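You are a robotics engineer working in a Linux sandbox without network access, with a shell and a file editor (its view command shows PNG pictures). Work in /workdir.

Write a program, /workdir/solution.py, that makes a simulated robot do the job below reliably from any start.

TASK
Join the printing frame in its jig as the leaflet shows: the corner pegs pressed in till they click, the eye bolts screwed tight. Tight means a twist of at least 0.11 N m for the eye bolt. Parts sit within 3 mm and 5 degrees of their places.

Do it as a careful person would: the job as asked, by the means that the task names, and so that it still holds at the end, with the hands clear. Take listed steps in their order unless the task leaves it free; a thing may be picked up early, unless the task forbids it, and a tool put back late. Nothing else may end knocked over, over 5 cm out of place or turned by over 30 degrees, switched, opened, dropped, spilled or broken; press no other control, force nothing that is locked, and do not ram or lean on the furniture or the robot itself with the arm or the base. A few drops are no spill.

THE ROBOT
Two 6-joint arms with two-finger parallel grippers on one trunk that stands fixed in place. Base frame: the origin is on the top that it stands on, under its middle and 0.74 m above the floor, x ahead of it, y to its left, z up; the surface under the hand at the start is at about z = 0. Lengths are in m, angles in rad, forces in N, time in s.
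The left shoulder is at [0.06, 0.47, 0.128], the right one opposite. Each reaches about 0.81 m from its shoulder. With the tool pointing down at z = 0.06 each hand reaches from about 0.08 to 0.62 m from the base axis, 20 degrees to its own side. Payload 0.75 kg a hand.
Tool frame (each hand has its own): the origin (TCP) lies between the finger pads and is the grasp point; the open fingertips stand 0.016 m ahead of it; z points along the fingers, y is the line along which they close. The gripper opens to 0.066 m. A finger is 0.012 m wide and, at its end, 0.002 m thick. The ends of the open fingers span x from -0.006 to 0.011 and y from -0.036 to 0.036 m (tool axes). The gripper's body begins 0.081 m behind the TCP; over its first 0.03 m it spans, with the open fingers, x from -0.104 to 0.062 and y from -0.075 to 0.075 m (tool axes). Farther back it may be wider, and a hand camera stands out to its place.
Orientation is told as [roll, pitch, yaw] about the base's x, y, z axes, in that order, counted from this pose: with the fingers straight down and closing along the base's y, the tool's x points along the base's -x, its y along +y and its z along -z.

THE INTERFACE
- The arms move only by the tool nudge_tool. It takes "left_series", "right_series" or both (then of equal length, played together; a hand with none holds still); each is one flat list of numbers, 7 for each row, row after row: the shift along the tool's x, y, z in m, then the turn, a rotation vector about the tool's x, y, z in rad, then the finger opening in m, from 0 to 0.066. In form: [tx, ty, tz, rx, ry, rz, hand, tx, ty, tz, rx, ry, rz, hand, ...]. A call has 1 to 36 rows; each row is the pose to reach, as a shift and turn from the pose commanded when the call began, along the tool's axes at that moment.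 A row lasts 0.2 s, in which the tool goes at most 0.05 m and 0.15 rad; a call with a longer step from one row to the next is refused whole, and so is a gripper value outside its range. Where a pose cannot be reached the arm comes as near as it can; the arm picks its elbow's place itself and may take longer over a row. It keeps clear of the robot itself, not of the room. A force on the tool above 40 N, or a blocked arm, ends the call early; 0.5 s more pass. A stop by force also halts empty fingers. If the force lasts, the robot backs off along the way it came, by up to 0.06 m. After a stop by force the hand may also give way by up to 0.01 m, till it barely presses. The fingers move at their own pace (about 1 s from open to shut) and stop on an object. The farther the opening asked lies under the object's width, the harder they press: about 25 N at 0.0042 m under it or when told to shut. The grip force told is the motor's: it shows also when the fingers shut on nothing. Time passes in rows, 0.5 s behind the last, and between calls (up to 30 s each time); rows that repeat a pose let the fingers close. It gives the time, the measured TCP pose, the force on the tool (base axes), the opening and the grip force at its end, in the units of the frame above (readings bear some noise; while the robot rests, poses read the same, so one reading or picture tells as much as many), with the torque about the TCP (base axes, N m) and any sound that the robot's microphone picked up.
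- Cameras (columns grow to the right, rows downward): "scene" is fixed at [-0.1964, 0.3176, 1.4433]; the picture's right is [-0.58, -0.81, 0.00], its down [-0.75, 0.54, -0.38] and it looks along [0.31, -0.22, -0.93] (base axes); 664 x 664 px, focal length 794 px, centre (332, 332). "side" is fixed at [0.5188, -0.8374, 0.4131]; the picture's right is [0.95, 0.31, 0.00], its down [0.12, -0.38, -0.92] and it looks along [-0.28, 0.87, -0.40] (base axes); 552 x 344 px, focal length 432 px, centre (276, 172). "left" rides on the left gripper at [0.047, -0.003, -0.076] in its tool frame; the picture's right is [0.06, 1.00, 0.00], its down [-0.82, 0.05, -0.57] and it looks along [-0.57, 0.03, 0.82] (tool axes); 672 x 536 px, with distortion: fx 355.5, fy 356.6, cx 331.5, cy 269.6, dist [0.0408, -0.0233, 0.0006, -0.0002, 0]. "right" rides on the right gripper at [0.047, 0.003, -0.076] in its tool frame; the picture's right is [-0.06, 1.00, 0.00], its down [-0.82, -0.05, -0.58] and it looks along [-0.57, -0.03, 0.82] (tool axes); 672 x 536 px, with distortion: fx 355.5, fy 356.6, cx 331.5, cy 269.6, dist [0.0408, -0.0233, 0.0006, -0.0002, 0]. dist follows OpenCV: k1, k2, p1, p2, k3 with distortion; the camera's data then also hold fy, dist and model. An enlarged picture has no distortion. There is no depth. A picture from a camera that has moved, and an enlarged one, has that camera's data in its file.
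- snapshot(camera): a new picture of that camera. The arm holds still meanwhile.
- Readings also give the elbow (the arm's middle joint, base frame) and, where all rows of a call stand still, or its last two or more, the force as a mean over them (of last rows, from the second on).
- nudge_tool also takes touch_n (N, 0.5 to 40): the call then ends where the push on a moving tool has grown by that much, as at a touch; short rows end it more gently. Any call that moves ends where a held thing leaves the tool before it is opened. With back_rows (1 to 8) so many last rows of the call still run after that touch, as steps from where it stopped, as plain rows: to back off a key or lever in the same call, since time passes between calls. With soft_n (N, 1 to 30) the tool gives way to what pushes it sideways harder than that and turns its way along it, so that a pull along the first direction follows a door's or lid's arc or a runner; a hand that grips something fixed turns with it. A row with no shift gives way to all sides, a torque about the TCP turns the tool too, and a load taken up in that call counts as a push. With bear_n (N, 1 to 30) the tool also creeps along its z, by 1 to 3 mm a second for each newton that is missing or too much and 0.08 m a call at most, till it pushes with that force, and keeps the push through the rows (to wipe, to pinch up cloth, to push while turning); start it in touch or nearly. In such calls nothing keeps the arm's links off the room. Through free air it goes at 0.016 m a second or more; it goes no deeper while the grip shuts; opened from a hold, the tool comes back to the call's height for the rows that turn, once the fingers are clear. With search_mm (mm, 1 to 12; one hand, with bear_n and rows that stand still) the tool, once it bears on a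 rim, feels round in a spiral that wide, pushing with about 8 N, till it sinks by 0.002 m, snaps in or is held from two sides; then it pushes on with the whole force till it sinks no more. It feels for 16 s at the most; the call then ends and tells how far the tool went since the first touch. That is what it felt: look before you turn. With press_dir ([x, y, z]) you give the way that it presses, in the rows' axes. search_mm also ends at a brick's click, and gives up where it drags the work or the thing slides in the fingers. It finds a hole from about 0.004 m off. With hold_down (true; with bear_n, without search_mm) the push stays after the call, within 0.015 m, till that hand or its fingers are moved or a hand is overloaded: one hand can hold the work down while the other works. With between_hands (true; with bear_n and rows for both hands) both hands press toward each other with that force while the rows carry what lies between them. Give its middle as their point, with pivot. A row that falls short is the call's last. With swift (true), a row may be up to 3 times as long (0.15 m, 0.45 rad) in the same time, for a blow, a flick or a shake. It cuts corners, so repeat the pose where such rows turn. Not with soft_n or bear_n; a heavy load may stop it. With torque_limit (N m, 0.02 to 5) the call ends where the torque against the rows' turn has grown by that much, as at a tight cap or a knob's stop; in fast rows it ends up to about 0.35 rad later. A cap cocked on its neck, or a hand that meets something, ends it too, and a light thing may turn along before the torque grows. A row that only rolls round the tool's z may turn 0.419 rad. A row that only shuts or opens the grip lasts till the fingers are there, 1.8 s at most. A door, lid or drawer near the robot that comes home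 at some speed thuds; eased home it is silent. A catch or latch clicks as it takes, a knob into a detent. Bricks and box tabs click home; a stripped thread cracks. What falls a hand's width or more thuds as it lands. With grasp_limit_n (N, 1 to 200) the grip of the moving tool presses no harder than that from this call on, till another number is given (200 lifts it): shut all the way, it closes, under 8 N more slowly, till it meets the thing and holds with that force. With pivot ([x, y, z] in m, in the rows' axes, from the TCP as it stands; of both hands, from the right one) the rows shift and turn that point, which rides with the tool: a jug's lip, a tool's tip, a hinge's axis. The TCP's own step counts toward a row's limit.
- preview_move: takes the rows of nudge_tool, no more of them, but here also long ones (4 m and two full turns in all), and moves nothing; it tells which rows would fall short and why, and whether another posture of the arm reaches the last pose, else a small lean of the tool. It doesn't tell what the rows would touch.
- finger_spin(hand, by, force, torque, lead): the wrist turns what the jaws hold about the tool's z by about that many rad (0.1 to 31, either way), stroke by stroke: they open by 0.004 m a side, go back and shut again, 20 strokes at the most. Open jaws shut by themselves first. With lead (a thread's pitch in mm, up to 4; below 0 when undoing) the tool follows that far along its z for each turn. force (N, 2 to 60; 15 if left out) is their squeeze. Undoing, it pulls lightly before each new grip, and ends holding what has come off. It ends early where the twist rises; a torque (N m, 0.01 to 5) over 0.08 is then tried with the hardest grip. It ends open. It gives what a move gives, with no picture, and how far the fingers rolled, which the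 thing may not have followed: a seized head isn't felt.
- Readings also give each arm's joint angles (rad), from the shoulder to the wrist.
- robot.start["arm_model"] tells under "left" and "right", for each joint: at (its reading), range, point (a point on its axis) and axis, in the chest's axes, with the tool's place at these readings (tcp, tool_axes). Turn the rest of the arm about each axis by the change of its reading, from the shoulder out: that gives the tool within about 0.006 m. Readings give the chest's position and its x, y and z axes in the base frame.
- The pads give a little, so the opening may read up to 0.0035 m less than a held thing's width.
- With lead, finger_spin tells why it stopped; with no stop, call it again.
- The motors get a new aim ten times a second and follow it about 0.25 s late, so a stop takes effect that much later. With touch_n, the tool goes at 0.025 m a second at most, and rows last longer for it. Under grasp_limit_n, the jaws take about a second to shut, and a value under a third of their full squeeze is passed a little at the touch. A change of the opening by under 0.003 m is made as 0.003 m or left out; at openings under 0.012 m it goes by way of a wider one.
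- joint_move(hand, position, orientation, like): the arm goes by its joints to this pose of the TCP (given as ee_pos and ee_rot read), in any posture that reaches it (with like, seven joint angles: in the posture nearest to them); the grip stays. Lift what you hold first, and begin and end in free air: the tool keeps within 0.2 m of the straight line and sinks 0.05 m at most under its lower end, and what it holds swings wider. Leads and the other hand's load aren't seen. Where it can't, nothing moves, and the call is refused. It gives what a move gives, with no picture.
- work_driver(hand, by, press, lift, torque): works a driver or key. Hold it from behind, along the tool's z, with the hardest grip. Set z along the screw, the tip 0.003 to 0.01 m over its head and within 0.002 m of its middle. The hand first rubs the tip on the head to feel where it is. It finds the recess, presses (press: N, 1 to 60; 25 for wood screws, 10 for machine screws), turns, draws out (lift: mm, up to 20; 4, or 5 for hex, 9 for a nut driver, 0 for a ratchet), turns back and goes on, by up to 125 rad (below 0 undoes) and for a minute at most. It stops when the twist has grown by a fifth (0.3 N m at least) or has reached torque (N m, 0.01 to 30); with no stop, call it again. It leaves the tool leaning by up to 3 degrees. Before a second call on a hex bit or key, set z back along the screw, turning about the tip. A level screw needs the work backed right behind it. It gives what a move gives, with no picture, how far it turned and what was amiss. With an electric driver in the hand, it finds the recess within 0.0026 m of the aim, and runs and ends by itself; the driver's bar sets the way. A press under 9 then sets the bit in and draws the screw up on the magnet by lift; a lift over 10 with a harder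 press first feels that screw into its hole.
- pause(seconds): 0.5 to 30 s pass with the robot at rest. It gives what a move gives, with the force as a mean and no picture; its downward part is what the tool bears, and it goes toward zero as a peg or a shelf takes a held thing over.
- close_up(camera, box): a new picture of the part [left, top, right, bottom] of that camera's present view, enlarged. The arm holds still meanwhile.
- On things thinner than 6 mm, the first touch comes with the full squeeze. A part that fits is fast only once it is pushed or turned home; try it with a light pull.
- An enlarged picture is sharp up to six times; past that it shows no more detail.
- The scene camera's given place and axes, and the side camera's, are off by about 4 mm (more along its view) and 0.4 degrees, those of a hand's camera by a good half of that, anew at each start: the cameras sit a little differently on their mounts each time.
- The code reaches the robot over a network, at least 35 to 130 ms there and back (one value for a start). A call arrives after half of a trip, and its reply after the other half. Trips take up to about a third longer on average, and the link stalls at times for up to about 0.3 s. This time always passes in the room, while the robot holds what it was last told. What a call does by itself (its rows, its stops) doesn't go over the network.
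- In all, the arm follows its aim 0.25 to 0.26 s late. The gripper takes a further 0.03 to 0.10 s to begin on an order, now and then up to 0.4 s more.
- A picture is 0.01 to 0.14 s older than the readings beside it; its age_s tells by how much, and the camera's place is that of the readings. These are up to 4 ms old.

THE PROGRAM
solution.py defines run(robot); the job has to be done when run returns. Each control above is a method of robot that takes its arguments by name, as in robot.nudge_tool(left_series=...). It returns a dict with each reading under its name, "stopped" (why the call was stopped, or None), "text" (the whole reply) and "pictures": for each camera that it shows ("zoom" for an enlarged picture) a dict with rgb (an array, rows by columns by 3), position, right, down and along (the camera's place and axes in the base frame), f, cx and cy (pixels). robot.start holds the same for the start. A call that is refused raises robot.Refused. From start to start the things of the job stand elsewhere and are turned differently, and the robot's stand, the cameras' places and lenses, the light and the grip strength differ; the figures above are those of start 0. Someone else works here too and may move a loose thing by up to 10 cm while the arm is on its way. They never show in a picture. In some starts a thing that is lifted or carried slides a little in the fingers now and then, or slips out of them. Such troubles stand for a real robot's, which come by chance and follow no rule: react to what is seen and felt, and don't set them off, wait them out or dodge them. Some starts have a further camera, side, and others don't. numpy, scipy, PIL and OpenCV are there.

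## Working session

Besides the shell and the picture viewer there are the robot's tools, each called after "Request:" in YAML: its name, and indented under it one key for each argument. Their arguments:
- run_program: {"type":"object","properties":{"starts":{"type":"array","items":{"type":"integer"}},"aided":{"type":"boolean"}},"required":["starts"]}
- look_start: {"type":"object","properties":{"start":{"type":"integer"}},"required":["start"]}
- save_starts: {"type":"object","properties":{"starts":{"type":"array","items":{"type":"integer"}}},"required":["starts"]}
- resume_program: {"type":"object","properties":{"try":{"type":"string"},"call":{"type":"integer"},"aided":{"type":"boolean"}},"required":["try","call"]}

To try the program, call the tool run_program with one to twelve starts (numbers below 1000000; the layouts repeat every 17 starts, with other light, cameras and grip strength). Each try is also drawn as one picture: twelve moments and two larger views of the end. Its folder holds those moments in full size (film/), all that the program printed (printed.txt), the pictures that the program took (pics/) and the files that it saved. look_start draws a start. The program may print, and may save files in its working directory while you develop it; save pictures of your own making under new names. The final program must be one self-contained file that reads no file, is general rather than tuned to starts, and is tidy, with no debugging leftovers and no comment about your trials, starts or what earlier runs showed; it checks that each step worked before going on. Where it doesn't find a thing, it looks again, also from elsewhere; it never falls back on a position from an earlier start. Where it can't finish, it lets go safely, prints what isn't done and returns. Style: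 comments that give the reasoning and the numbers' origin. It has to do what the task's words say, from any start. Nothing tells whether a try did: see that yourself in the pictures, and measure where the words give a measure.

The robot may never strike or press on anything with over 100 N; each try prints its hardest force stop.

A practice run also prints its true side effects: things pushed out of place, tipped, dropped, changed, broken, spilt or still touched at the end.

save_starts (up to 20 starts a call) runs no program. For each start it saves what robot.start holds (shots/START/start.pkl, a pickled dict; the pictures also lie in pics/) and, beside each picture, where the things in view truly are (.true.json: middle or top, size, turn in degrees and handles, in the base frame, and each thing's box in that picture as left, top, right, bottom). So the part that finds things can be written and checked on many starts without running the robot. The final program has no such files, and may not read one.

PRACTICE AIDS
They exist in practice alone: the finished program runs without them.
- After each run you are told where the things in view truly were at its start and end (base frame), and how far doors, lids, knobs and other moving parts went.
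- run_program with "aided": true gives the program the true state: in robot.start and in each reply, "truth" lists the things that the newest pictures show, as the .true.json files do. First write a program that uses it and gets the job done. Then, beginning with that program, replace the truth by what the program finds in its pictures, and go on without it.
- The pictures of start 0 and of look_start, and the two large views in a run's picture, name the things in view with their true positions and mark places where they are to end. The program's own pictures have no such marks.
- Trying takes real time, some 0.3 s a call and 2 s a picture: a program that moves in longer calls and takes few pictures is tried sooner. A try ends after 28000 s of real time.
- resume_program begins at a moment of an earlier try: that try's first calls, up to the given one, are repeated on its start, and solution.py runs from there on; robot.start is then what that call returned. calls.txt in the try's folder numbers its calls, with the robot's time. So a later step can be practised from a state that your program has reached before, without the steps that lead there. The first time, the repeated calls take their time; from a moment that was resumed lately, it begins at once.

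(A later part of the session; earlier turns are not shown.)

```bash
cd /workdir/dev && cat parts/d_shapes.py
```

```text
# ---------------------------------------------------------------- shapes, and fitting them
# Each solid gives its distance field and the edges that an eye may see, as rows of
# [point, direction of the edge, direction out of the solid], all in the thing's own axes.

def circle(count):
    angle = (np.arange(count) + 0.5) * 2 * np.pi / count
    return np.stack([np.cos(angle), np.sin(angle), 0 * angle], 1)


def line_edge(a, b, outward, spacing):
    count = max(2, int(norm(np.subtract(b, a)) / spacing))
    points = a + np.outer((np.arange(count) + 0.5) / count, np.subtract(b, a))
    return np.c_[points, np.tile(np.r_[unit(np.subtract(b, a)), outward], (count, 1))]


def box_corners(low, high):
    return np.array([[x, y, z] for x in (low[0], high[0]) for y in (low[1], high[1])
                     for z in (low[2], high[2])], float)


class Block:
    """Only the edges of its top are used: those at its foot drown in contact shadow."""

    def __init__(self, a, b, sides=(X, -X, Y, -Y)):
        self.middle, self.half = np.add(a, b) / 2, np.abs(np.subtract(b, a)) / 2
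        self.corners = box_corners(a, b)
        rows = []
        for side in sides:
            centre, along = self.middle + (side + Z) * self.half, np.cross(Z, side) * self.half
            rows.append(line_edge(centre - along, centre + along, side, 0.004))
        self.rows = np.vstack(rows)

    def distance(self, points):
        d = np.abs(points - self.middle) - self.half
        return norm(np.maximum(d, 0), axis=-1) + np.minimum(d.max(-1), 0)

    def edges(self, eye):
        return self.rows


class Rod:
    """A convex body of revolution about z, given by its profile as (z, radius) pairs."""

    def __init__(self, *profile):
        self.z, self.r = np.array(profile).T
        self.corners = np.vstack([circle(12) * r + Z * z for z, r in profile])
        # The faces from bottom to top: their normals as (outward, upward), and their offsets.
        self.faces = np.vstack([(0, -1), unit(np.c_[np.diff(self.z), -np.diff(self.r)]), (0, 1)])
        self.offsets = (self.faces * np.c_[self.r, self.z][np.r_[0, :len(self.z)]]).sum(1)

    def distance(self, points):
        section = np.stack([np.hypot(points[..., 0], points[..., 1]), points[..., 2]], -1)
        return (section @ self.faces.T - self.offsets).max(-1)

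    def skin(self, spacing):
        return revolved([(self.z[0], 0), *zip(self.z, self.r), (self.z[-1], 0)], spacing)

    def edges(self, eye):
        rows, aside = [], np.hypot(*eye[:2])
        for k, (z, r) in enumerate(zip(self.z, self.r)):
            # A rim is outline where just one of its two faces is turned to the eye.
            n, faces = circle(int(r / 0.00022)), self.faces[k:k + 2]
            facing = np.outer(n @ eye, faces[:, 0]) + eye[2] * faces[:, 1] > self.offsets[k:k + 2]
            n = n[facing[:, 0] != facing[:, 1]]
            rows.append(np.c_[n * r + Z * z, np.cross(Z, n), n * faces[:, 0].sum() + Z * faces[:, 1].sum()])
            grazing = self.offsets[k] - eye[2] * faces[0, 1]
            if k and z - self.z[k - 1] > 0.002 and abs(grazing) < aside * faces[0, 0]:
                for way in (-1, 1):
                    n = turn(Z * (heading(eye) + way * np.arccos(grazing / aside / faces[0, 0])))[:, 0]
                    rows.append(line_edge(n * self.r[k - 1] + Z * self.z[k - 1], n * r + Z * z,
                                          n * faces[0, 0] + Z * faces[0, 1], 0.0013))
        return np.vstack(rows)


class Ring:
    """A torus in the x-z plane."""

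    def __init__(self, height, radius, wire):
        self.middle, self.radius, self.wire = Z * height, radius, wire
        rim = self.middle + circle(12)[:, [0, 2, 1]] * (radius + wire)
        self.corners = np.vstack([rim + Y * wire, rim - Y * wire])

    def distance(self, points):
        p = points - self.middle
        return np.hypot(np.hypot(p[..., 0], p[..., 2]) - self.radius, p[..., 1]) - self.wire

    def skin(self, spacing):
        section = circle(20)[np.r_[:20, 0], 1::-1] * self.wire + (0, self.radius)
        return revolved(section, spacing)[:, [0, 2, 1, 3, 5, 4]] + np.r_[self.middle, 0, 0, 0]

    def edges(self, eye):
        out = circle(36)[:, [0, 2, 1]]
        core, along = self.middle + out * self.radius, np.cross(out, Y)
        n = unit(np.cross(along, eye - core))
        return np.vstack([np.c_[core + way * n * self.wire, along, way * n] for way in (1, -1)])


class Shape:
    """Solids, round holes in their tops as (x, y, z, radius), and whether it is all black."""

    def __init__(self, solids, holes=(), black=False):
        self.solids, self.black = solids, black
        self.holes = np.array(holes, float).reshape(-1, 4)
        self.corners = np.vstack([solid.corners for solid in solids])
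        self.middle = (self.corners.min(0) + self.corners.max(0)) / 2
        self.radius = norm(self.corners - self.middle, axis=1).max()
        spread = np.vstack([self.corners * (share, 1, 1) for share in (1, 0.8, 0.5, 0.2)])
        self.balls = np.c_[spread, np.zeros(len(spread))]  # points all over it, for collisions

    def distance(self, points):
        return np.min([solid.distance(points) for solid in self.solids], 0)

    def edges(self, eye):
        """Visible edges; a last column is 1 where the inner side is known to be the darker."""
        rows = np.vstack([solid.edges(eye) for solid in self.solids])
        rows = np.c_[rows, np.full(len(rows), float(self.black))]
        n = circle(20)
        rows = np.vstack([rows] + [np.c_[hole[:3] + n * hole[3], np.cross(Z, n), n, np.ones(20)]
                                   for hole in self.holes])
        steps = np.r_[0, np.geomspace(0.001, 0.04, 14)]
        if self.black:  # black on black doesn't show either
            steps = np.r_[steps, -steps]
        sight = rows[:, :3] + steps[:, None, None] * unit(eye - rows[:, :3])
        return rows[self.distance(sight).min(0) > -0.0002]

    def at_rest(self):
        return np.eye(4)

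    def fit(self, start, views, slack):
        """Its pose near start, a merit (1 leaves no doubt: for wood, 60 % of the edges met), and
        the share of it that is in sight."""
        T, met, sighted = fit_edges(self, start, views, slack)
        return T, met / 0.6, sighted


ROUGH, FINE = 0.001, 0.0005  # pixel sizes for seeking and for fitting small parts


class Cutout(View):
    """The part of a view round a point, resampled to cell metres a pixel.

    Its pattern is what stands out from a median of the given width: that keeps a narrower thing
    but takes away the ground and the straight edges of bigger ones. Its unit is contrast, a
    difference of logarithms, and larger differences count for little more.
    """

    def __init__(self, view, middle, radius, cell, width, contrast):
        self.cell, zoom, half = cell, view.scale(middle) * cell, int(radius / cell)
        pixels = view.project(middle) + ground_grid((-half, -half), (half, half), 1)[..., :2] * zoom
        self.seen = view.sample(pixels)[1]
        colours = np.mean([view.sample(pixels + 0.4 * zoom * way[:2])[0] for way in circle(4)], 0)
        super().__init__(colours, view.focal / zoom, (view.centre - pixels[0, 0]) / zoom, view.T)
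        # Hidden pixels become black and white in turn, which leaves a median alone.
        chequer = np.indices(colours.shape)[:2].sum(0) % 2 * 255
        ground = cv2.medianBlur(np.where(self.seen[..., None], colours, chequer).astype(np.uint8),
                                int(width / cell) | 1)
        r, g, b = np.moveaxis(np.log((colours + 8) / (ground + 8.0)), -1, 0)
        pattern = np.stack([(r + g + b) / 3, 1.5 * (r - g), (r + g) / 2 - b], -1)
        self.pattern = np.tanh(pattern / contrast).astype(np.float32) * self.seen[..., None]


def revolved(profile, spacing):
    """Rows of [point, normal times area] all over a body of revolution about z."""
    rows = []
    for a, b in zip(np.array(profile), np.array(profile)[1:]):
        steps = int(np.ceil(norm(b - a) / spacing))
        for z, r in a + np.outer(np.arange(steps) + 0.5, b - a) / steps:
            n = circle(int(np.ceil(2 * np.pi * r / spacing)))
            dz, dr = (b - a) / steps * 2 * np.pi * r / len(n)
            rows.append(np.c_[n * r + Z * z, n * dz - Z * dr])
    return np.vstack(rows)


class SmallPart(Shape):
    """A peg or a bolt. It may lie any way, so it is sought by drawing it whole, in a few kinds
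    of shading, and comparing their best blend with the picture."""

    def __init__(self, solids):
        super().__init__(solids, black=True)
        self.skins = {}
        for cell in (ROUGH, FINE):
            skin = np.vstack([solid.skin(0.8 * cell) for solid in solids])
            self.skins[cell] = skin[self.distance(skin[:, :3]) > -0.0002]

    def lying(self, head, yaw, rise=0.0, roll=0.0):
        """Its pose on its side, with its head toward yaw and raised by rise more than usual."""
        R = turn(Z * yaw) @ turn(-Y * (self.RISE + rise)) @ np.array([Y, Z, X]).T @ turn(Z * roll)
        return pose(R, head) @ shift(-Z * self.HEAD)

    def at_rest(self):
        return self.lying(Z * self.HEAD_HEIGHT, 0)

    def shadings(self, T, cutout, soft):
        """Pictures of it: plain, the shank alone, sky over ground, the ceiling lamp's glint
        (also moved either way), and the shadow round it."""
        skin, size = self.skins[cutout.cell], len(cutout.seen)
        sight = unit(cutout.eye - carry(T, self.middle))
        skin = skin[skin[:, 3:] @ (sight @ T[:3, :3]) > 0]
        points, area, shank = carry(T, skin[:, :3]), skin[:, 3:] @ T[:3, :3].T, skin[:, 2] < self.SHANK
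        u, v = np.clip(cutout.project(points).round(), 0, size - 1).astype(int).T
        at, near = v * size + u, points @ sight
        nearest = np.full(size * size, -np.inf)
        np.maximum.at(nearest, at, near)
        cover = area @ sight / cutout.cell ** 2 * (near > nearest[at] - 0.003)
        normal = unit(area)
        mirrored = 2 * (normal @ sight)[:, None] * normal - sight
        glint = (1 - 0.5 * shank) / (1 + np.exp((0.8 - mirrored[:, 2]) / 0.06))
        kinds = [1, shank, mirrored[:, 2], glint, glint * mirrored[:, 0], glint * mirrored[:, 1]]
        layers = np.stack([np.bincount(at, cover * kind, size * size) for kind in kinds], -1)
        layers = blur(layers.reshape(size, size, -1).astype(np.float32), soft)
        shadow = blur(layers[..., 0], 0.002 / cutout.cell) * (1 - layers[..., 0])
        return np.dstack([layers, shadow])[..., self.SHADINGS]

    def search(self, view, poses, reach, count):
        """Slide each of the poses across the view by up to reach; gives those that suit it best."""
        cutout = Cutout(view, carry(poses[0], Z * self.HEAD), self.HEAD + 0.004 + reach, ROUGH,
                        *self.BACKDROP)
        n, ranked = int(reach / ROUGH), []
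        for T in poses:
            layers = self.shadings(T, cutout, 1)[n:-n, n:-n]
            table = layers.reshape(-1, layers.shape[2])
            whiten = inv(np.linalg.cholesky(table.T @ table + 2 * np.eye(table.shape[1]))).T
            score = sum(cv2.matchTemplate(channel, layer, cv2.TM_CCORR) ** 2
                        for layer in cv2.split(np.ascontiguousarray(layers @ whiten, np.float32))
                        for channel in cv2.split(cutout.pattern))
            _, best, _, at = cv2.minMaxLoc(score)
            ranked.append((best, shift(view.T[:3, :2] @ np.subtract(at, n) * ROUGH) @ T))
        return [T for _, T in sorted(ranked, key=lambda entry: -entry[0])[:count]]

    def find(self, views, head, leaning):
        """Its best pose with its head within a centimetre of that point, and that pose's merit."""
        poses = [self.lying(head, yaw, *lean) for yaw in rad(range(0, 360, 15))
                 for lean in (self.LEANS if leaning else [(0, 0)])]
        slack = np.array([0.003, 0.003, 0.001, 0.07, 0.07, 0.2]) * (3 if leaning else 1)
        fits = [self.fit(T, views, slack) for view in views for T in self.search(view, poses, 0.01, 3)]
        return max(fits, key=lambda fit: fit[1])[:2]


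class Peg(SmallPart):
    SHANK, HEAD, LENGTH = 0.022, 0.028, 0.034  # from its tip
    RISE, HEAD_HEIGHT = rad(11), 0.010  # as it lies on its tip and its head's rim
    BACKDROP, SHADINGS = (0.05, (1.0, 0.22, 0.5)), [0, 3]
    LEANS = [(-0.7, 0), (-0.35, 0), (0.4, 0), (-rad(101), 0)]
    # How a hand may take it: its tilts, and (where on the axis, turned by, width, cost). Beside a
    # wall, only the shank or the two ends can be got at.
    TILTS = (0, 0.3, -0.3, 0.55, -0.45, -0.55, -0.65)
    SITES = [(HEAD, 0, 0.018, 0), (0.012, 0, 0.01, 1), (0.017, np.pi / 2, 0.035, 1.5)]

    def __init__(self):
        super().__init__([Rod((0, 0.004), (0.001, 0.0049), (0.024, 0.0049)),
                          Rod((0.022, 0.0089), (0.033, 0.0089), (0.034, 0.008))])

    def fit(self, start, views, slack):
        """Black plastic has a crisp outline. A merit of 1 (80 % of it met) leaves no doubt.

        The fit may settle on the shadow's edge instead, so a poor one is begun again near by.
        """
        fits = []
        for step in (np.zeros(3), *circle(6) @ views[0].T[:3, :3].T * 0.0025):
            T, met, sighted = fit_edges(self, start, views, slack, first=step)
            fits.append((T, met / 0.8 * min(1, sighted / 0.5), sighted))
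            if fits[-1][1] > 1.1:
                break
        return max(fits, key=lambda fit: fit[1])


class EyeBolt(SmallPart):
    SHANK, HEAD, LENGTH = 0.0135, 0.0317, 0.046  # from its tip
    RISE, HEAD_HEIGHT = rad(-10), 0.0066  # as it lies on its collar and its eye
    BACKDROP, SHADINGS = (0.015, 0.3), list(range(7))
    LEANS = [(rise, roll) for rise in (-0.7, -0.3, 0.1, 0.5) for roll in (-1, -0.5, 0, 0.5, 1, 1.6)]
    TILTS = (0, 0.3, -0.3, 0.55, -0.55, -0.7, -0.75)
    SITES = [(HEAD, 0, 0.028, 0), (HEAD, 0.6, 0.028, 0.8), (HEAD, -0.6, 0.028, 0.8), (0.006, 0, 0.005, 1)]

    def __init__(self):
        super().__init__([Rod((0, 0.0025), (0.015, 0.0025)), Rod((0.0135, 0.0074), (0.0193, 0.0054)),
                          Ring(self.HEAD, 0.0112, 0.0029)])

    def fit(self, start, views, slack):
        """Polished steel mirrors the bench, so its outline fades and its glints pose as edges:
        it is fitted by drawing, too. A merit of 1 (half the pattern explained) leaves no doubt."""
        basis = np.diag(slack) if np.ndim(slack) == 1 else np.asarray(slack)
        centred, back = start @ shift(self.middle), shift(-self.middle)
        cutouts = [Cutout(view, centred[:3, 3], 0.03, FINE, *self.BACKDROP) for view in views]
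        x = np.zeros(basis.shape[1])
        probes = np.diag(0.0004 / norm(basis.T * (1, 1, 1, 0.015, 0.015, 0.015), axis=1))
        for soft in (3, 3, 2, 2, 1.5, 1.2):
            information, pull, left, total = np.eye(len(x)), -x, 1e-9, 1e-9
            for cutout in cutouts:
                drawn = [self.shadings(nudged(centred, basis @ (x + step)) @ back, cutout, soft)
                         for step in (0 * x, *probes, *-probes)]
                near = grow(drawn[0][..., 0] > 0.2, 6) & cutout.seen
                layers, pattern = drawn[0][near], blur(cutout.pattern, soft - 0.5)[near]
                solve = np.linalg.solve(layers.T @ layers + 2 * np.eye(layers.shape[1]), layers.T)
                blend = solve @ pattern
                miss = pattern - layers @ blend
                J = np.stack([(a[near] - b[near]) @ blend / (2 * size) for a, b, size
                              in zip(drawn[1:], drawn[1 + len(x):], probes.diagonal())])
                J = (J - 0.7 * layers @ (solve @ J)).reshape(len(x), -1)
                # The pattern is good to 0.2, and some 25 neighbouring pixels share their errors.
                w = 1 / (1 + (miss.ravel() / 0.3) ** 2) / (25 * 0.2 ** 2)
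                information, pull = information + J * w @ J.T, pull + J * w @ miss.ravel()
                left, total = left + (miss ** 2 + 0.005).sum(), total + (pattern ** 2 + 0.005).sum()
            x += np.linalg.solve(information, pull)
        T = nudged(centred, basis @ x) @ back
        sighted = max(view.look_at(carry(T, self.skins[ROUGH][None, :, :3]))[1].mean() for view in views)
        return T, (1 - left / total) / 0.5 * min(1, sighted / 0.75) ** 2, sighted


def edge_field(rgb, hidden):
    """Edge directions as complex numbers of the doubled angle, faint and strong ones alike."""
    logs = np.log(blur(rgb.astype(np.float32), 0.9) + 15)
    slope = cv2.Sobel(logs, -1, 1, 0) + 1j * cv2.Sobel(logs, -1, 0, 1)
    field = (slope ** 2).sum(-1) * ~grow(hidden, 2)
    return field / (np.abs(field) + 0.15)


def seek_edges(view, points, along, outward, polar, reach):
    """Look for the best colour step across each edge, up to reach pixels to either side.

    Gives the pixel found, the edge's normal in the picture, the step's strength (0 where
    there is none) and whether the edge is in sight at all.
    """
    pixels = view.project(points)
    normal = unit(view.project(points + along * 1e-4) - pixels)[:, ::-1] * (1, -1)
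    facing = ((view.project(points + outward * 1e-4) - pixels) * normal).sum(1)
    normal *= np.where(facing < 0, -1, 1)[:, None]
    offsets = np.arange(-np.ceil(reach) - 2, np.ceil(reach) + 2.1, 0.5)
    across = pixels[:, None] + offsets[:, None] * normal[:, None]
    colours, seen = view.sample(across)
    for way in (-1.2, 1.2):  # three scan lines side by side tame the sensor's grain
        colours += view.sample(across + way * (normal[:, ::-1] * (1, -1))[:, None])[0]
    slope = ndimage.gaussian_filter1d(np.log(colours + 60), 1.6, axis=1, order=1)
    strength = np.where(polar[:, None] > 0, slope.sum(-1) / np.sqrt(3), norm(slope, axis=-1))
    peak = (strength >= np.roll(strength, 1, 1)) & (strength > np.roll(strength, -1, 1))
    peak &= ndimage.minimum_filter1d(seen, 7, axis=1) & (np.abs(offsets) <= reach)
    merit = np.where(peak, strength, 0)
    k = np.clip((np.minimum(merit, 0.2) * np.exp(-(offsets / reach) ** 2)).argmax(1), 1,
                len(offsets) - 2)
    i = np.arange(len(k))
    a, b, c = strength[i, k - 1], strength[i, k], strength[i, k + 1]
    offset = offsets[k] + 0.25 * np.clip((c - a) / np.maximum(2 * b - a - c, 1e-6), -1, 1)
    middle = len(offsets) // 2
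    return pixels + offset[:, None] * normal, normal, merit[i, k], seen[:, middle - 3:middle + 4].all(1)


def fit_edges(shape, start, views, slack, reaches=(0.003, 0.002, 0.0012, 0.0008, 0.0008), first=(0, 0, 0)):
    """Pull a shape's edges onto the pictures' edges, looking less far (reaches, m) each round.

    slack is how far the pose may be from start (one sigma): a 6 x n matrix whose columns are
    steps of the shape's middle as for nudged(), or just its diagonal. Gives the pose, the share
    of the edges in sight that were met, and the share that is in sight in the best view.
    """
    basis = np.diag(slack) if np.ndim(slack) == 1 else np.asarray(slack)
    centred, back = start @ shift(shape.middle), shift(-shape.middle)
    x = np.linalg.solve(basis[:3].T @ basis[:3] + 1e-6 * np.eye(basis.shape[1]), basis[:3].T @ first)
    for reach in reaches:
        T = nudged(centred, basis @ x) @ back
        middle, rows, sighted, share = carry(T, shape.middle), [], 0, 0
        for view in views:
            edges = shape.edges(carry(inv(T), view.eye))
            points, scale = carry(T, edges[:, :3]), view.scale(middle)
            found, normal, strength, seen = seek_edges(
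                view, points, edges[:, 3:6] @ T[:3, :3].T, edges[:, 6:9] @ T[:3, :3].T,
                edges[:, 9], max(reach * scale, 2.0))
            pixels = view.project(points)
            pull = np.stack([((view.project(points + 1e-5 * axis) - pixels) * normal).sum(1)
                             for axis in np.eye(3)], 1) / 1e-5
            miss = ((found - pixels) * normal).sum(1)
            # An edge is good to half a pixel, and the model to a quarter of a millimetre.
            noise = np.hypot(0.5, 0.00025 * scale)
            block = np.c_[np.c_[pull, np.cross(points - middle, pull)] @ basis, miss] / noise
            weight = np.clip((strength - 0.008) / 0.02, 0, 1) * seen
            rows.append(np.c_[block, weight])
            sighted, share = sighted + seen.sum(), max(share, seen.mean())
        rows = np.vstack(rows)
        J, miss, weight = rows[:, :-2], rows[:, -2], rows[:, -1]
        step = np.zeros_like(x)
        for width in (max(1.5, reach / 0.0005), max(1.5, reach / 0.001), max(1.2, reach / 0.0015)):
            # Neighbouring edge points share their errors, so four count as one.
            w = 0.25 * weight / (1 + ((miss - J @ step) / width) ** 2) ** 2
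            step = np.linalg.solve(J.T @ (J * w[:, None]) + np.eye(len(x)), J.T @ (w * miss) - x)
        x += step
    met = (weight * (np.abs(miss - J @ step) < 1.5)).sum()
    return nudged(centred, basis @ x) @ back, met / max(sighted, 1), share


# The parts, measured in enlarged pictures. Bars, holders and the jig have their origin under
# their middle and their length along x; pegs and bolts have it at their tip and z to their head.
BOARD, STOP, BAR, LAP, WIDTH = 0.012, 0.028, 0.024, 0.012, 0.030
HOLE = 0.0055


def long_bar(inserts):
    ends = [Block((way * 0.09, -0.015, 0), (way * 0.12, 0.015, LAP), (way * X, Y, -Y))
            for way in (1, -1)]
    return Shape([Block((-0.09, -0.015, 0), (0.09, 0.015, BAR))] + ends,
                 [(x, 0, LAP, HOLE) for x in (0.105, -0.105)]
                 + [(x, 0, BAR, 0.0035) for x in inserts])


def jig_shape():
    solids = [Block((-0.145, -0.115, 0), (0.145, 0.115, BOARD))]
    for corner in box_corners((-1, -1, 1), (1, 1, 1))[::2]:
        x, y = corner[0] * X, corner[1] * Y
        solids += [Block(corner * (0.121, 0.045, BOARD), corner * (0.133, 0.103, STOP), (x, y, -y)),
                   Block(corner * (0.075, 0.091, BOARD), corner * (0.121, 0.103, STOP), (-x, y))]
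    return Shape(solids)


SHAPES = {
    "pale bar": long_bar(()),
    "dark bar": long_bar((0.05, -0.05)),
    "short bar": Shape([Block((-0.09, -0.015, LAP), (0.09, 0.015, BAR)),
                        Block((-0.06, -0.015, 0), (0.06, 0.015, BAR), (Y,))],
                       [(x, 0, BAR, HOLE) for x in (0.075, -0.075)]),
    "peg holder": Shape([Block((-0.1, -0.02, 0), (0.1, 0.02, 0.03))],
                        [(x, 0, 0.03, 0.0058) for x in (0.075, -0.075, 0.025, -0.025)]),
    "bolt holder": Shape([Block((-0.06, -0.02, 0), (0.06, 0.02, 0.024))],
                         [(x, 0, 0.024, 0.0038) for x in (0.0325, -0.0325)]),
    "peg": Peg(),
    "bolt": EyeBolt(),
    "jig": jig_shape(),
    # Obstacles, drawn generously. The leaflet's y runs up its face; the mast leans back.
    "leaflet": Shape([Block((-0.225, 0, -0.012), (0.225, 0.345, 0.006))]),
    "mast": Shape([Rod((0, 0.065), (0.1, 0.065), (0.6, 0.05))]),
    "stand": Shape([Rod((0, 0.12), (0.02, 0.12)), Rod((0, 0.085), (0.16, 0.085))]),
    "clutter": Shape([Rod((0, 0.075), (0.1, 0.075))]),
}
```

```bash
cd /workdir/dev && cat parts/e_find.py parts/f_locate.py parts/g_room.py
```

```text
# ---------------------------------------------------------------- finding things in a plan view

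LEVEL = np.array([0.003, 0.003, 1e-5, 1e-5, 1e-5, 0.03])  # slack of a thing that lies flat
SMALL = ("peg", "bolt")
STOCK = {"peg holder": 1, "dark bar": 1, "pale bar": 1, "short bar": 2, "bolt holder": 1,
         "peg": 4, "bolt": 2}


class Thing:
    def __init__(self, kind, T, merit=1.0):
        self.kind, self.T, self.shape = kind, T, SHAPES[kind]
        self.merit = merit  # how well its shape suited the pictures
        self.views = []  # pictures of it since it last moved
        self.mounted = False  # whether it is in its place in the frame

    @property
    def middle(self):
        return carry(self.T, self.shape.middle)

    def distance(self, points):
        return self.shape.distance(carry(inv(self.T), points))

    def overlaps(self, other):
        return other.distance(carry(self.T, self.shape.corners)).min() < -0.005

    def bodies(self):
        return [carry(self.T, solid.corners) for solid in self.shape.solids]


class Tones:
    """A plan view's pixels sorted by colour against the green bench, which takes out the cast.

    In natural logarithms, wood is 0.5 to 0.8 warmer (red over blue) and 0.3 to 0.55 redder (red
    over green) than the bench; grey things are 0.1 to 0.2 redder; shadows keep the bench's hue.
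    """

    def __init__(self, plan):
        self.plan, self.cell = plan, plan.eye[2] / plan.focal
        seen = plan.hidden == 0
        r, g, b = np.moveaxis(np.log(blur(plan.rgb.astype(np.float32), 1.2) + 6), -1, 0)
        light, red, warm = (r + g + b) / 3, r - g, r - b
        sparse = [a[::5, ::5][seen[::5, ::5]] for a in (light, red, warm)]
        bench = sparse[1] < np.percentile(sparse[1], 8) + 0.12
        self.light, self.red, self.warm = (a - np.median(s[bench])
                                           for a, s in zip((light, red, warm), sparse))
        self.wood = seen & (self.warm > 0.33) & (self.red > 0.17)
        self.white = seen & (self.light > 0.1) & (self.red > 0.1) & (self.warm < 0.33)

    def pixels(self, length):
        return max(1, int(round(length / self.cell)))

    def blobs(self, mask, least, most):
        """Middles and masks' labels of the blobs whose area (m^2) is in that range."""
        _, labels, stats, middles = cv2.connectedComponentsWithStats(mask.astype(np.uint8))
        area = stats[:, cv2.CC_STAT_AREA] * self.cell ** 2
        keep = [i for i in np.argsort(-area) if i and least < area[i] < most]
        return middles[keep], keep, labels

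    def rings(self, field, inner, outer, order):
        """How well a field of directions (times order) points outward in a ring round each pixel."""
        n = self.pixels(outer) + 1
        spot = ground_grid((-n, -n), (n + 1, n + 1), 1) @ (1, 1j, 0) * self.cell
        band = (abs(spot) > inner) & (abs(spot) < outer)
        ring = band * np.exp(1j * order * np.angle(spot)) / band.sum()
        return sum(cv2.filter2D(part(field), -1, part(ring)) for part in (np.real, np.imag))

    def peaks(self, score, least, apart):
        highest = cv2.dilate(score, np.ones((self.pixels(apart),) * 2, np.uint8))
        rows, columns = np.nonzero((score > least) & (score >= highest))
        return np.c_[columns, rows][np.argsort(-score[rows, columns])]


def find_jig(tones):
    """Match a stencil of the board, with its green stops and a bare rim, to the wood."""
    cell, plan, shape = 0.003, tones.plan, SHAPES["jig"]
    grid = ground_grid((-0.05, -0.6), (0.75, 0.6), cell, BOARD)
    wood = cv2.remap(tones.wood.astype(np.float32), plan.project(grid).astype(np.float32), None, 1)
    spots = ground_grid((-0.2, -0.2), (0.2, 0.2), cell, BOARD)
    best = (0, None)
    for yaw in rad(np.arange(-180, 0, 3)):  # this half turn keeps the jig's y away from the robot
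        local = spots @ turn(Z * yaw)
        board = shape.solids[0].distance(local - 0.001 * Z)
        stencil = (board < 0) - 2.0 * ((board > 0) & (board < 0.009))
        stencil[shape.distance(local + 0.008 * Z) < 0] = -2
        score = cv2.matchTemplate(wood, stencil.astype(np.float32), cv2.TM_CCORR)
        _, value, _, (u, v) = cv2.minMaxLoc(score / (stencil > 0).sum())
        if value > best[0]:
            best = (value, flat(*(grid[v, u] - spots[0, 0]), yaw))
    if best[0] > 0.5:
        T, met, _ = fit_edges(shape, best[1], [plan], LEVEL * 2, (0.006, 0.004, 0.002, 0.0012, 0.001))
        if met > 0.35:
            return Thing("jig", T)


def find_leaflet(tones):
    """The big white card, by its lower edge, which stands on the bench. It slopes at 54 degrees."""
    _, keep, labels = tones.blobs(grow(tones.white, tones.pixels(0.003)), 0.02, 0.4)
    for label in keep:
        hull = cv2.convexHull(cv2.findNonZero((labels == label).astype(np.uint8)))
        corners = tones.plan.on_plane(cv2.approxPolyDP(hull, tones.pixels(0.008), True)[:, 0], 0)
        sides = [(a, b) for a, b in zip(corners, np.roll(corners, 1, 0))
                 if 0.2 < norm(a - b) < 0.5 and abs(unit(a - b)[1]) > 0.9]
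        if sides and corners[:, 0].min() > 0.3:  # the pale floor lies nearer than that
            a, b = sorted(min(sides, key=lambda side: side[0][0] + side[1][0]), key=lambda p: p[1])
            return Thing("leaflet", flat(*(a + b) / 2, heading(a - b)) @ pose(turn(X * rad(54))))


def find_holes(tones):
    """Pixels where the picture gets lighter outward all round a hole's rim, with wood beyond."""
    slope = cv2.Sobel(tones.light, -1, 1, 0) + 1j * cv2.Sobel(tones.light, -1, 0, 1)
    score = tones.rings(slope / (np.abs(slope) + 0.3), 0.003, 0.006, 1)
    score *= tones.rings(tones.wood.astype(np.complex64), 0.008, 0.011, 0) > 0.6
    return tones.peaks(score, 0.3, 0.016)


def find_wood(tones, floor, kinds):
    """Bars and holders: two holes at the right distance suggest one, its edges must confirm it."""
    plan, holes, found = tones.plan, find_holes(tones), []
    for kind in kinds:
        shape = SHAPES[kind]
        half, height = shape.holes[0, [0, 2]]
        top = np.outer(np.linspace(-0.8, 0.8, 30), X * half) + Z * shape.corners[:, 2].max()
        top = np.vstack([top + 0.01 * Y, top - 0.01 * Y])
        for pair in ((a, b) for i, a in enumerate(holes) for b in holes[:i]):
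            a, b = plan.on_plane(pair, height)
            z = floor((a + b) / 2)
            a, b = plan.on_plane(pair, height + z)
            if abs(norm(a - b) - 2 * half) > 0.005:
                continue
            T = flat(*((a + b) / 2)[:2], z, heading(a - b))
            at = plan.project(carry(T, top)).T[::-1]
            if (ndimage.map_coordinates(tones.wood, at, order=0).mean() < 0.85
                    or any(t.distance(carry(T, top)).min() < 0.002 for t in found)):
                continue
            # The further holes tell the dark bar from the pale one, the holder from a short bar.
            inside, beside = (ndimage.map_coordinates(
                tones.light, plan.project(carry(T, shape.holes[:, :3] + step)).T[::-1], order=0)
                for step in (0, 0.01 * X))
            if (beside - inside)[2:].min(initial=1) < 0.25:
                continue
            T, met, _ = fit_edges(shape, T, [plan], LEVEL)
            if met > 0.63:
                found.append(Thing(kind, T, met / 0.6))
    return found


def small_spots(tones):
    """Pixels where a bolt may be (a ring of edges: its eye), and where a peg or a bolt on edge
    may be (a dark spot that is greyer than its ground), the likeliest first."""
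    plan, seen = tones.plan, tones.plan.hidden == 0
    eyes = tones.rings(edge_field(plan.rgb, plan.hidden), 0.0075, 0.015, 2)
    chequer = np.indices(seen.shape).sum(0) % 2 * 255
    light = np.clip(128 + 60 * tones.light, 0, 255)
    ground = cv2.medianBlur(np.where(seen, light, chequer).astype(np.uint8), tones.pixels(0.05) | 1)
    odd = np.minimum(np.abs(light - ground) / 60, 0.7) * (tones.red > 0.03) * (tones.warm < 0.3) * seen
    return tones.peaks(eyes, 0.2, 0.03), tones.peaks(blur(odd, tones.pixels(0.006)), 0.08, 0.03)


def find_small(tones, floor, wanted, others):
    """Pegs and bolts on their sides; wanted tells how many of each. Doubtful ones come, too."""
    plan, found = tones.plan, []
    eyes, spots = small_spots(tones)
    for kind, pixels, leaning in (("bolt", eyes, False), ("peg", spots, False), ("bolt", spots, False),
                                  ("peg", spots, True), ("bolt", [*eyes[:2], *spots], True)):
        shape = SHAPES[kind]
        for pixel in pixels[:12]:
            sure = [t for t in found if t.merit > 1]
            head = plan.on_plane(pixel, floor(plan.on_plane(pixel, 0.014)) + shape.HEAD_HEIGHT)
            if (sum(t.kind == kind for t in sure) < wanted[kind]
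                    and all(t.distance(head) > 0.01 for t in sure)):
                thing = Thing(kind, *shape.find([plan], head, leaning))
                if not any(thing.overlaps(other) for other in others):
                    found.append(thing)
    things = []
    for thing in sorted(found, key=lambda t: -t.merit):
        if thing.merit > 0.6 and all(norm(thing.middle - t.middle) > 0.018 for t in things):
            things.append(thing)
    return things


# ---------------------------------------------------------------- where a hand really is
# From here on a hand's pose has its origin midway between the fingers' ends, and the room's
# frame is that of the plan view, which lies a centimetre or so off the robot's own.

TIP = shift((0.0025, 0, 0.0167))  # the fingers' ends in the tool frame, from their outline


class Fingers:
    """The two wedge-shaped fingers, as measured from their outline at several openings."""
    middle = np.array([0.0445, 0, -0.0927])  # fits turn about the camera's seat

    def __init__(self, opening):
        self.sides = [(way, Y * way * (opening / 2 - 0.0002)) for way in (1, -1)]

    def edges(self, eye):
        lines = np.array([[(3.5, 0, 0), (-3.5, 0, 0), Z],
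                          [(-7.5, 0.7, -7), (-19.3, 4, -39.7), -X],
                          [(6.5, 5.3, -7.8), (13.8, 21.5, -44.3), Y + Z]]) / 1000
        rows = np.vstack([line_edge(a + side, b + side, unit(outward), norm(a - b) / 16)
                          for way, side in self.sides for a, b, outward in lines * (1, way, 1)])
        return np.c_[rows, np.ones(len(rows))]

    def bodies(self):
        corners = np.array([(5, 0, 0), (-5, 0, 0), (5, 2, 0), (-36, 8.5, -86), (21, 4.5, -45),
                            (16, 27, -55), (24, 40, -75), (0, 40, -90)]) / 1000
        return [corners * (1, way, 1) + side for way, side in self.sides]


class Ground:
    """The bench and the jig's board as the scene camera saw them: a map to find a camera by."""

    def __init__(self, plan, jig):
        self.plan, self.jig = plan, jig

    def board_distance(self, points):
        local = carry(inv(self.jig.T), points)[..., :2]
        return (np.abs(local) - self.jig.shape.solids[0].half[:2]).max(-1)

    def height(self, points):
        return BOARD * (self.board_distance(points) < 0)

    def matches(self, view, cell, reach):
        """Rows of [a point of the ground, its pixel in the view, a 2 x 2 weight]."""
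        height = view.eye[2]
        middle, half = (view.eye + view.T[:3, 2] * height)[:2], 0.08 + height
        grid = ground_grid(middle - half, middle + half, cell)
        outside = self.board_distance(grid)
        grid[outside < 0, 2] = BOARD
        usable = (np.abs(outside - 0.006) > 0.008) & (norm(grid - view.eye, axis=-1) < 4 * height)
        patterns = []
        for source in (self.plan, view):
            colours, seen = source.softened(0.4 * cell * source.focal / source.eye[2]).look_at(grid)
            patterns.append(colours)
            usable &= seen
        rows = []
        for i, j, offset, weight in match_patches(*(grain(p, usable) for p in patterns), usable, reach):
            seen_at = grid[i, j] + np.r_[offset * cell, 0]
            rows.append(np.r_[grid[i, j], view.project(seen_at), weight.ravel() / cell])
        return np.reshape(rows, (-1, 9))

    def locate(self, view, slack):
        """Correct view.T, which may be off by slack (m at the ground). Gives the pose's
        information matrix, or None if too little of the ground was recognised."""
        start, fine = view.T, max(0.0007, view.eye[2] / 230)
        prior = np.r_[[slack] * 3, [slack / 0.2] * 3]
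        passes = [(0.0016, int(slack / 0.0016) + 2)] * int(slack > 0.006) + [(fine, 8), (fine, 3)]
        for cell, reach in passes:
            rows = self.matches(view, cell, reach)
            if len(rows) < 10:
                break
            points, weight = rows[:, :3], rows[:, 5:].reshape(-1, 2, 2) / 0.12
            for width in np.geomspace(3 * reach, 1.5, 9):
                seen = view.on_plane(rows[:, 3:5], points[:, 2:])
                ray = seen - view.eye
                slide = np.eye(3)[:2] - ray[:, :2, None] / ray[:, 2:, None] * Z
                J = weight @ np.concatenate([slide, np.cross(ray[:, None], slide)], 2)
                miss = (weight @ (points - seen)[:, :2, None])[..., 0]
                w = 0.25 / (1 + (miss ** 2).sum(1) / width ** 2) ** 2  # patches overlap fourfold
                information = np.einsum("n,nki,nkj", w, J, J)
                pull = np.einsum("n,nki,nk", w, J, miss) + gap(view.T, start) / prior ** 2
                view.T = nudged(view.T, np.linalg.solve(information + np.diag(prior ** -2), pull))
            if (norm(miss, axis=1) < 2.5).sum() < 8:
                break
        else:
            return information
        view.T = start


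# ---------------------------------------------------------------- what is known of the room

class Setback(Exception):
    """A step didn't work; it may be tried again."""


class Room:
    def __init__(self, shoulders):
        self.jig = self.ground = None
        self.things = []
        self.fixed = [Thing("mast", pose(turn(-Y * rad(14))))]
        self.fixed += [Thing("stand", shift(shoulder * (1, 1, 0))) for shoulder in shoulders]
        self.low, self.high = np.full(2, -np.inf), np.full(2, np.inf)

    def of_kind(self, *kinds):
        return [thing for thing in self.things if thing.kind in kinds]

    def lacking(self):
        return {kind: count - len(self.of_kind(kind)) for kind, count in STOCK.items()}

    def bodies(self, above=0.0, things=None):
        """Convex parts of everything, or of these things, as far as they rise above that height.
        The jig's board counts as ground."""
        bodies = [body for t in ([self.jig] + self.fixed + self.things if things is None else things)
                  for body in t.bodies()[t is self.jig:]]
        return [np.maximum(body, (-9, -9, above)) for body in bodies if body[:, 2].max() > above]

    def sight(self, view, thing):
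        """The view with what may stand in front of the thing blanked out."""
        points = carry(thing.T, thing.shape.balls[::3, :3])
        steps = np.geomspace(0.004, norm(view.eye - thing.middle), 30)[:, None]
        rays = points + steps[..., None] * unit(view.eye - points)
        others = [t for t in [self.jig] + self.fixed + self.things
                  if t is not thing and (t.distance(rays) < 0.004 + 0.1 * steps).any()]
        return view.without(self.bodies(thing.middle[2] + 0.002, others), 1)

    def chart(self, plan):
        """Learn the fixed things from a plan of the whole bench."""
        tones = Tones(plan)
        self.jig, leaflet = find_jig(tones), find_leaflet(tones)
        if self.jig is None or leaflet is None:
            raise Setback("the jig or the leaflet isn't to be seen")
        # The camera's told height may be 1 % off; the jig's size shows by how much. Its eased
        # edges make it look 2 mm farther away than it is.
        depth = np.r_[unit(plan.eye - self.jig.middle) * 0.03, 0, 0, 0]
        T = self.jig.shape.fit(self.jig.T, [plan], np.c_[np.diag(LEVEL), depth])[0]
        plan.T = shift(-Z * (T[2, 3] + 0.002)) @ plan.T
        self.jig.T = self.jig.shape.fit(shift(-Z * T[2, 3]) @ T, [plan], LEVEL)[0]
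        self.fixed.append(leaflet)
        self.ground = Ground(plan, self.jig)

    def finish_chart(self, doubtful):
        """Whatever else is big and not green is clutter, such as the ink tub."""
        plan = self.ground.plan.without(self.bodies() + [b for t in doubtful for b in t.bodies()], 4)
        self.ground.plan, tones = plan, Tones(plan.without(self.jig.bodies(), 8))
        # The walls aren't mapped, so the arms stay over the ground that the job's things cover.
        corners = np.vstack([b for t in self.things + doubtful for b in t.bodies()])[:, :2]
        fixed = np.vstack(self.bodies())[:, :2]
        self.low = np.minimum(corners.min(0) - 0.12, fixed.min(0))
        self.high = np.maximum(corners.max(0) + (0.03, 0.12), fixed.max(0) - 0.01)
        for pixel in tones.blobs(shrink(tones.wood | tones.white, tones.pixels(0.01)), 0.001, 0.03)[0]:
            spot = plan.on_plane(pixel, 0.07) * (1, 1, 0)
            if spot[0] > 0.1:
                self.fixed.append(Thing("clutter", shift(spot)))

    def spot(self, plan):
        """Look in a plan for the things that are lacking. Gives doubtful finds, best first."""
        plan = plan.without(self.bodies(), 1)
        tones, lacking = Tones(plan), self.lacking()
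        wood = find_wood(tones, self.ground.height, [k for k in STOCK if lacking[k] and k not in SMALL])
        self.adopt(wood)
        plan.hide(self.bodies(0.01), 1)
        small = find_small(tones, self.ground.height, lacking, self.things + [self.jig])
        self.adopt([thing for thing in small if thing.merit > 1])
        for thing in wood + small:
            thing.views = [plan]
        return [thing for thing in small if thing not in self.things]

    def adopt(self, things):
        for thing in sorted(things, key=lambda t: -t.merit):
            if self.lacking()[thing.kind]:
                self.things.append(thing)

    def clearance(self, balls, but=(), floor=0.0):
        """The least gap between balls (rows of x, y, z, radius) and anything in the room."""
        points, radii = balls[:, :3], balls[:, 3]
        gaps = [points[:, 2] - floor, (self.high - points[:, :2]).min(1) + 0.02,
                (points[:, :2] - self.low).min(1) + 0.02]
        least = min((g - radii).min() for g in gaps)
        for thing in self.fixed + self.things + [self.jig]:
            near = norm(points - thing.middle, axis=1) - radii < thing.shape.radius + least
            if near.any() and thing not in but:
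                least = min(least, (thing.distance(points[near]) - radii[near]).min())
        return least
```

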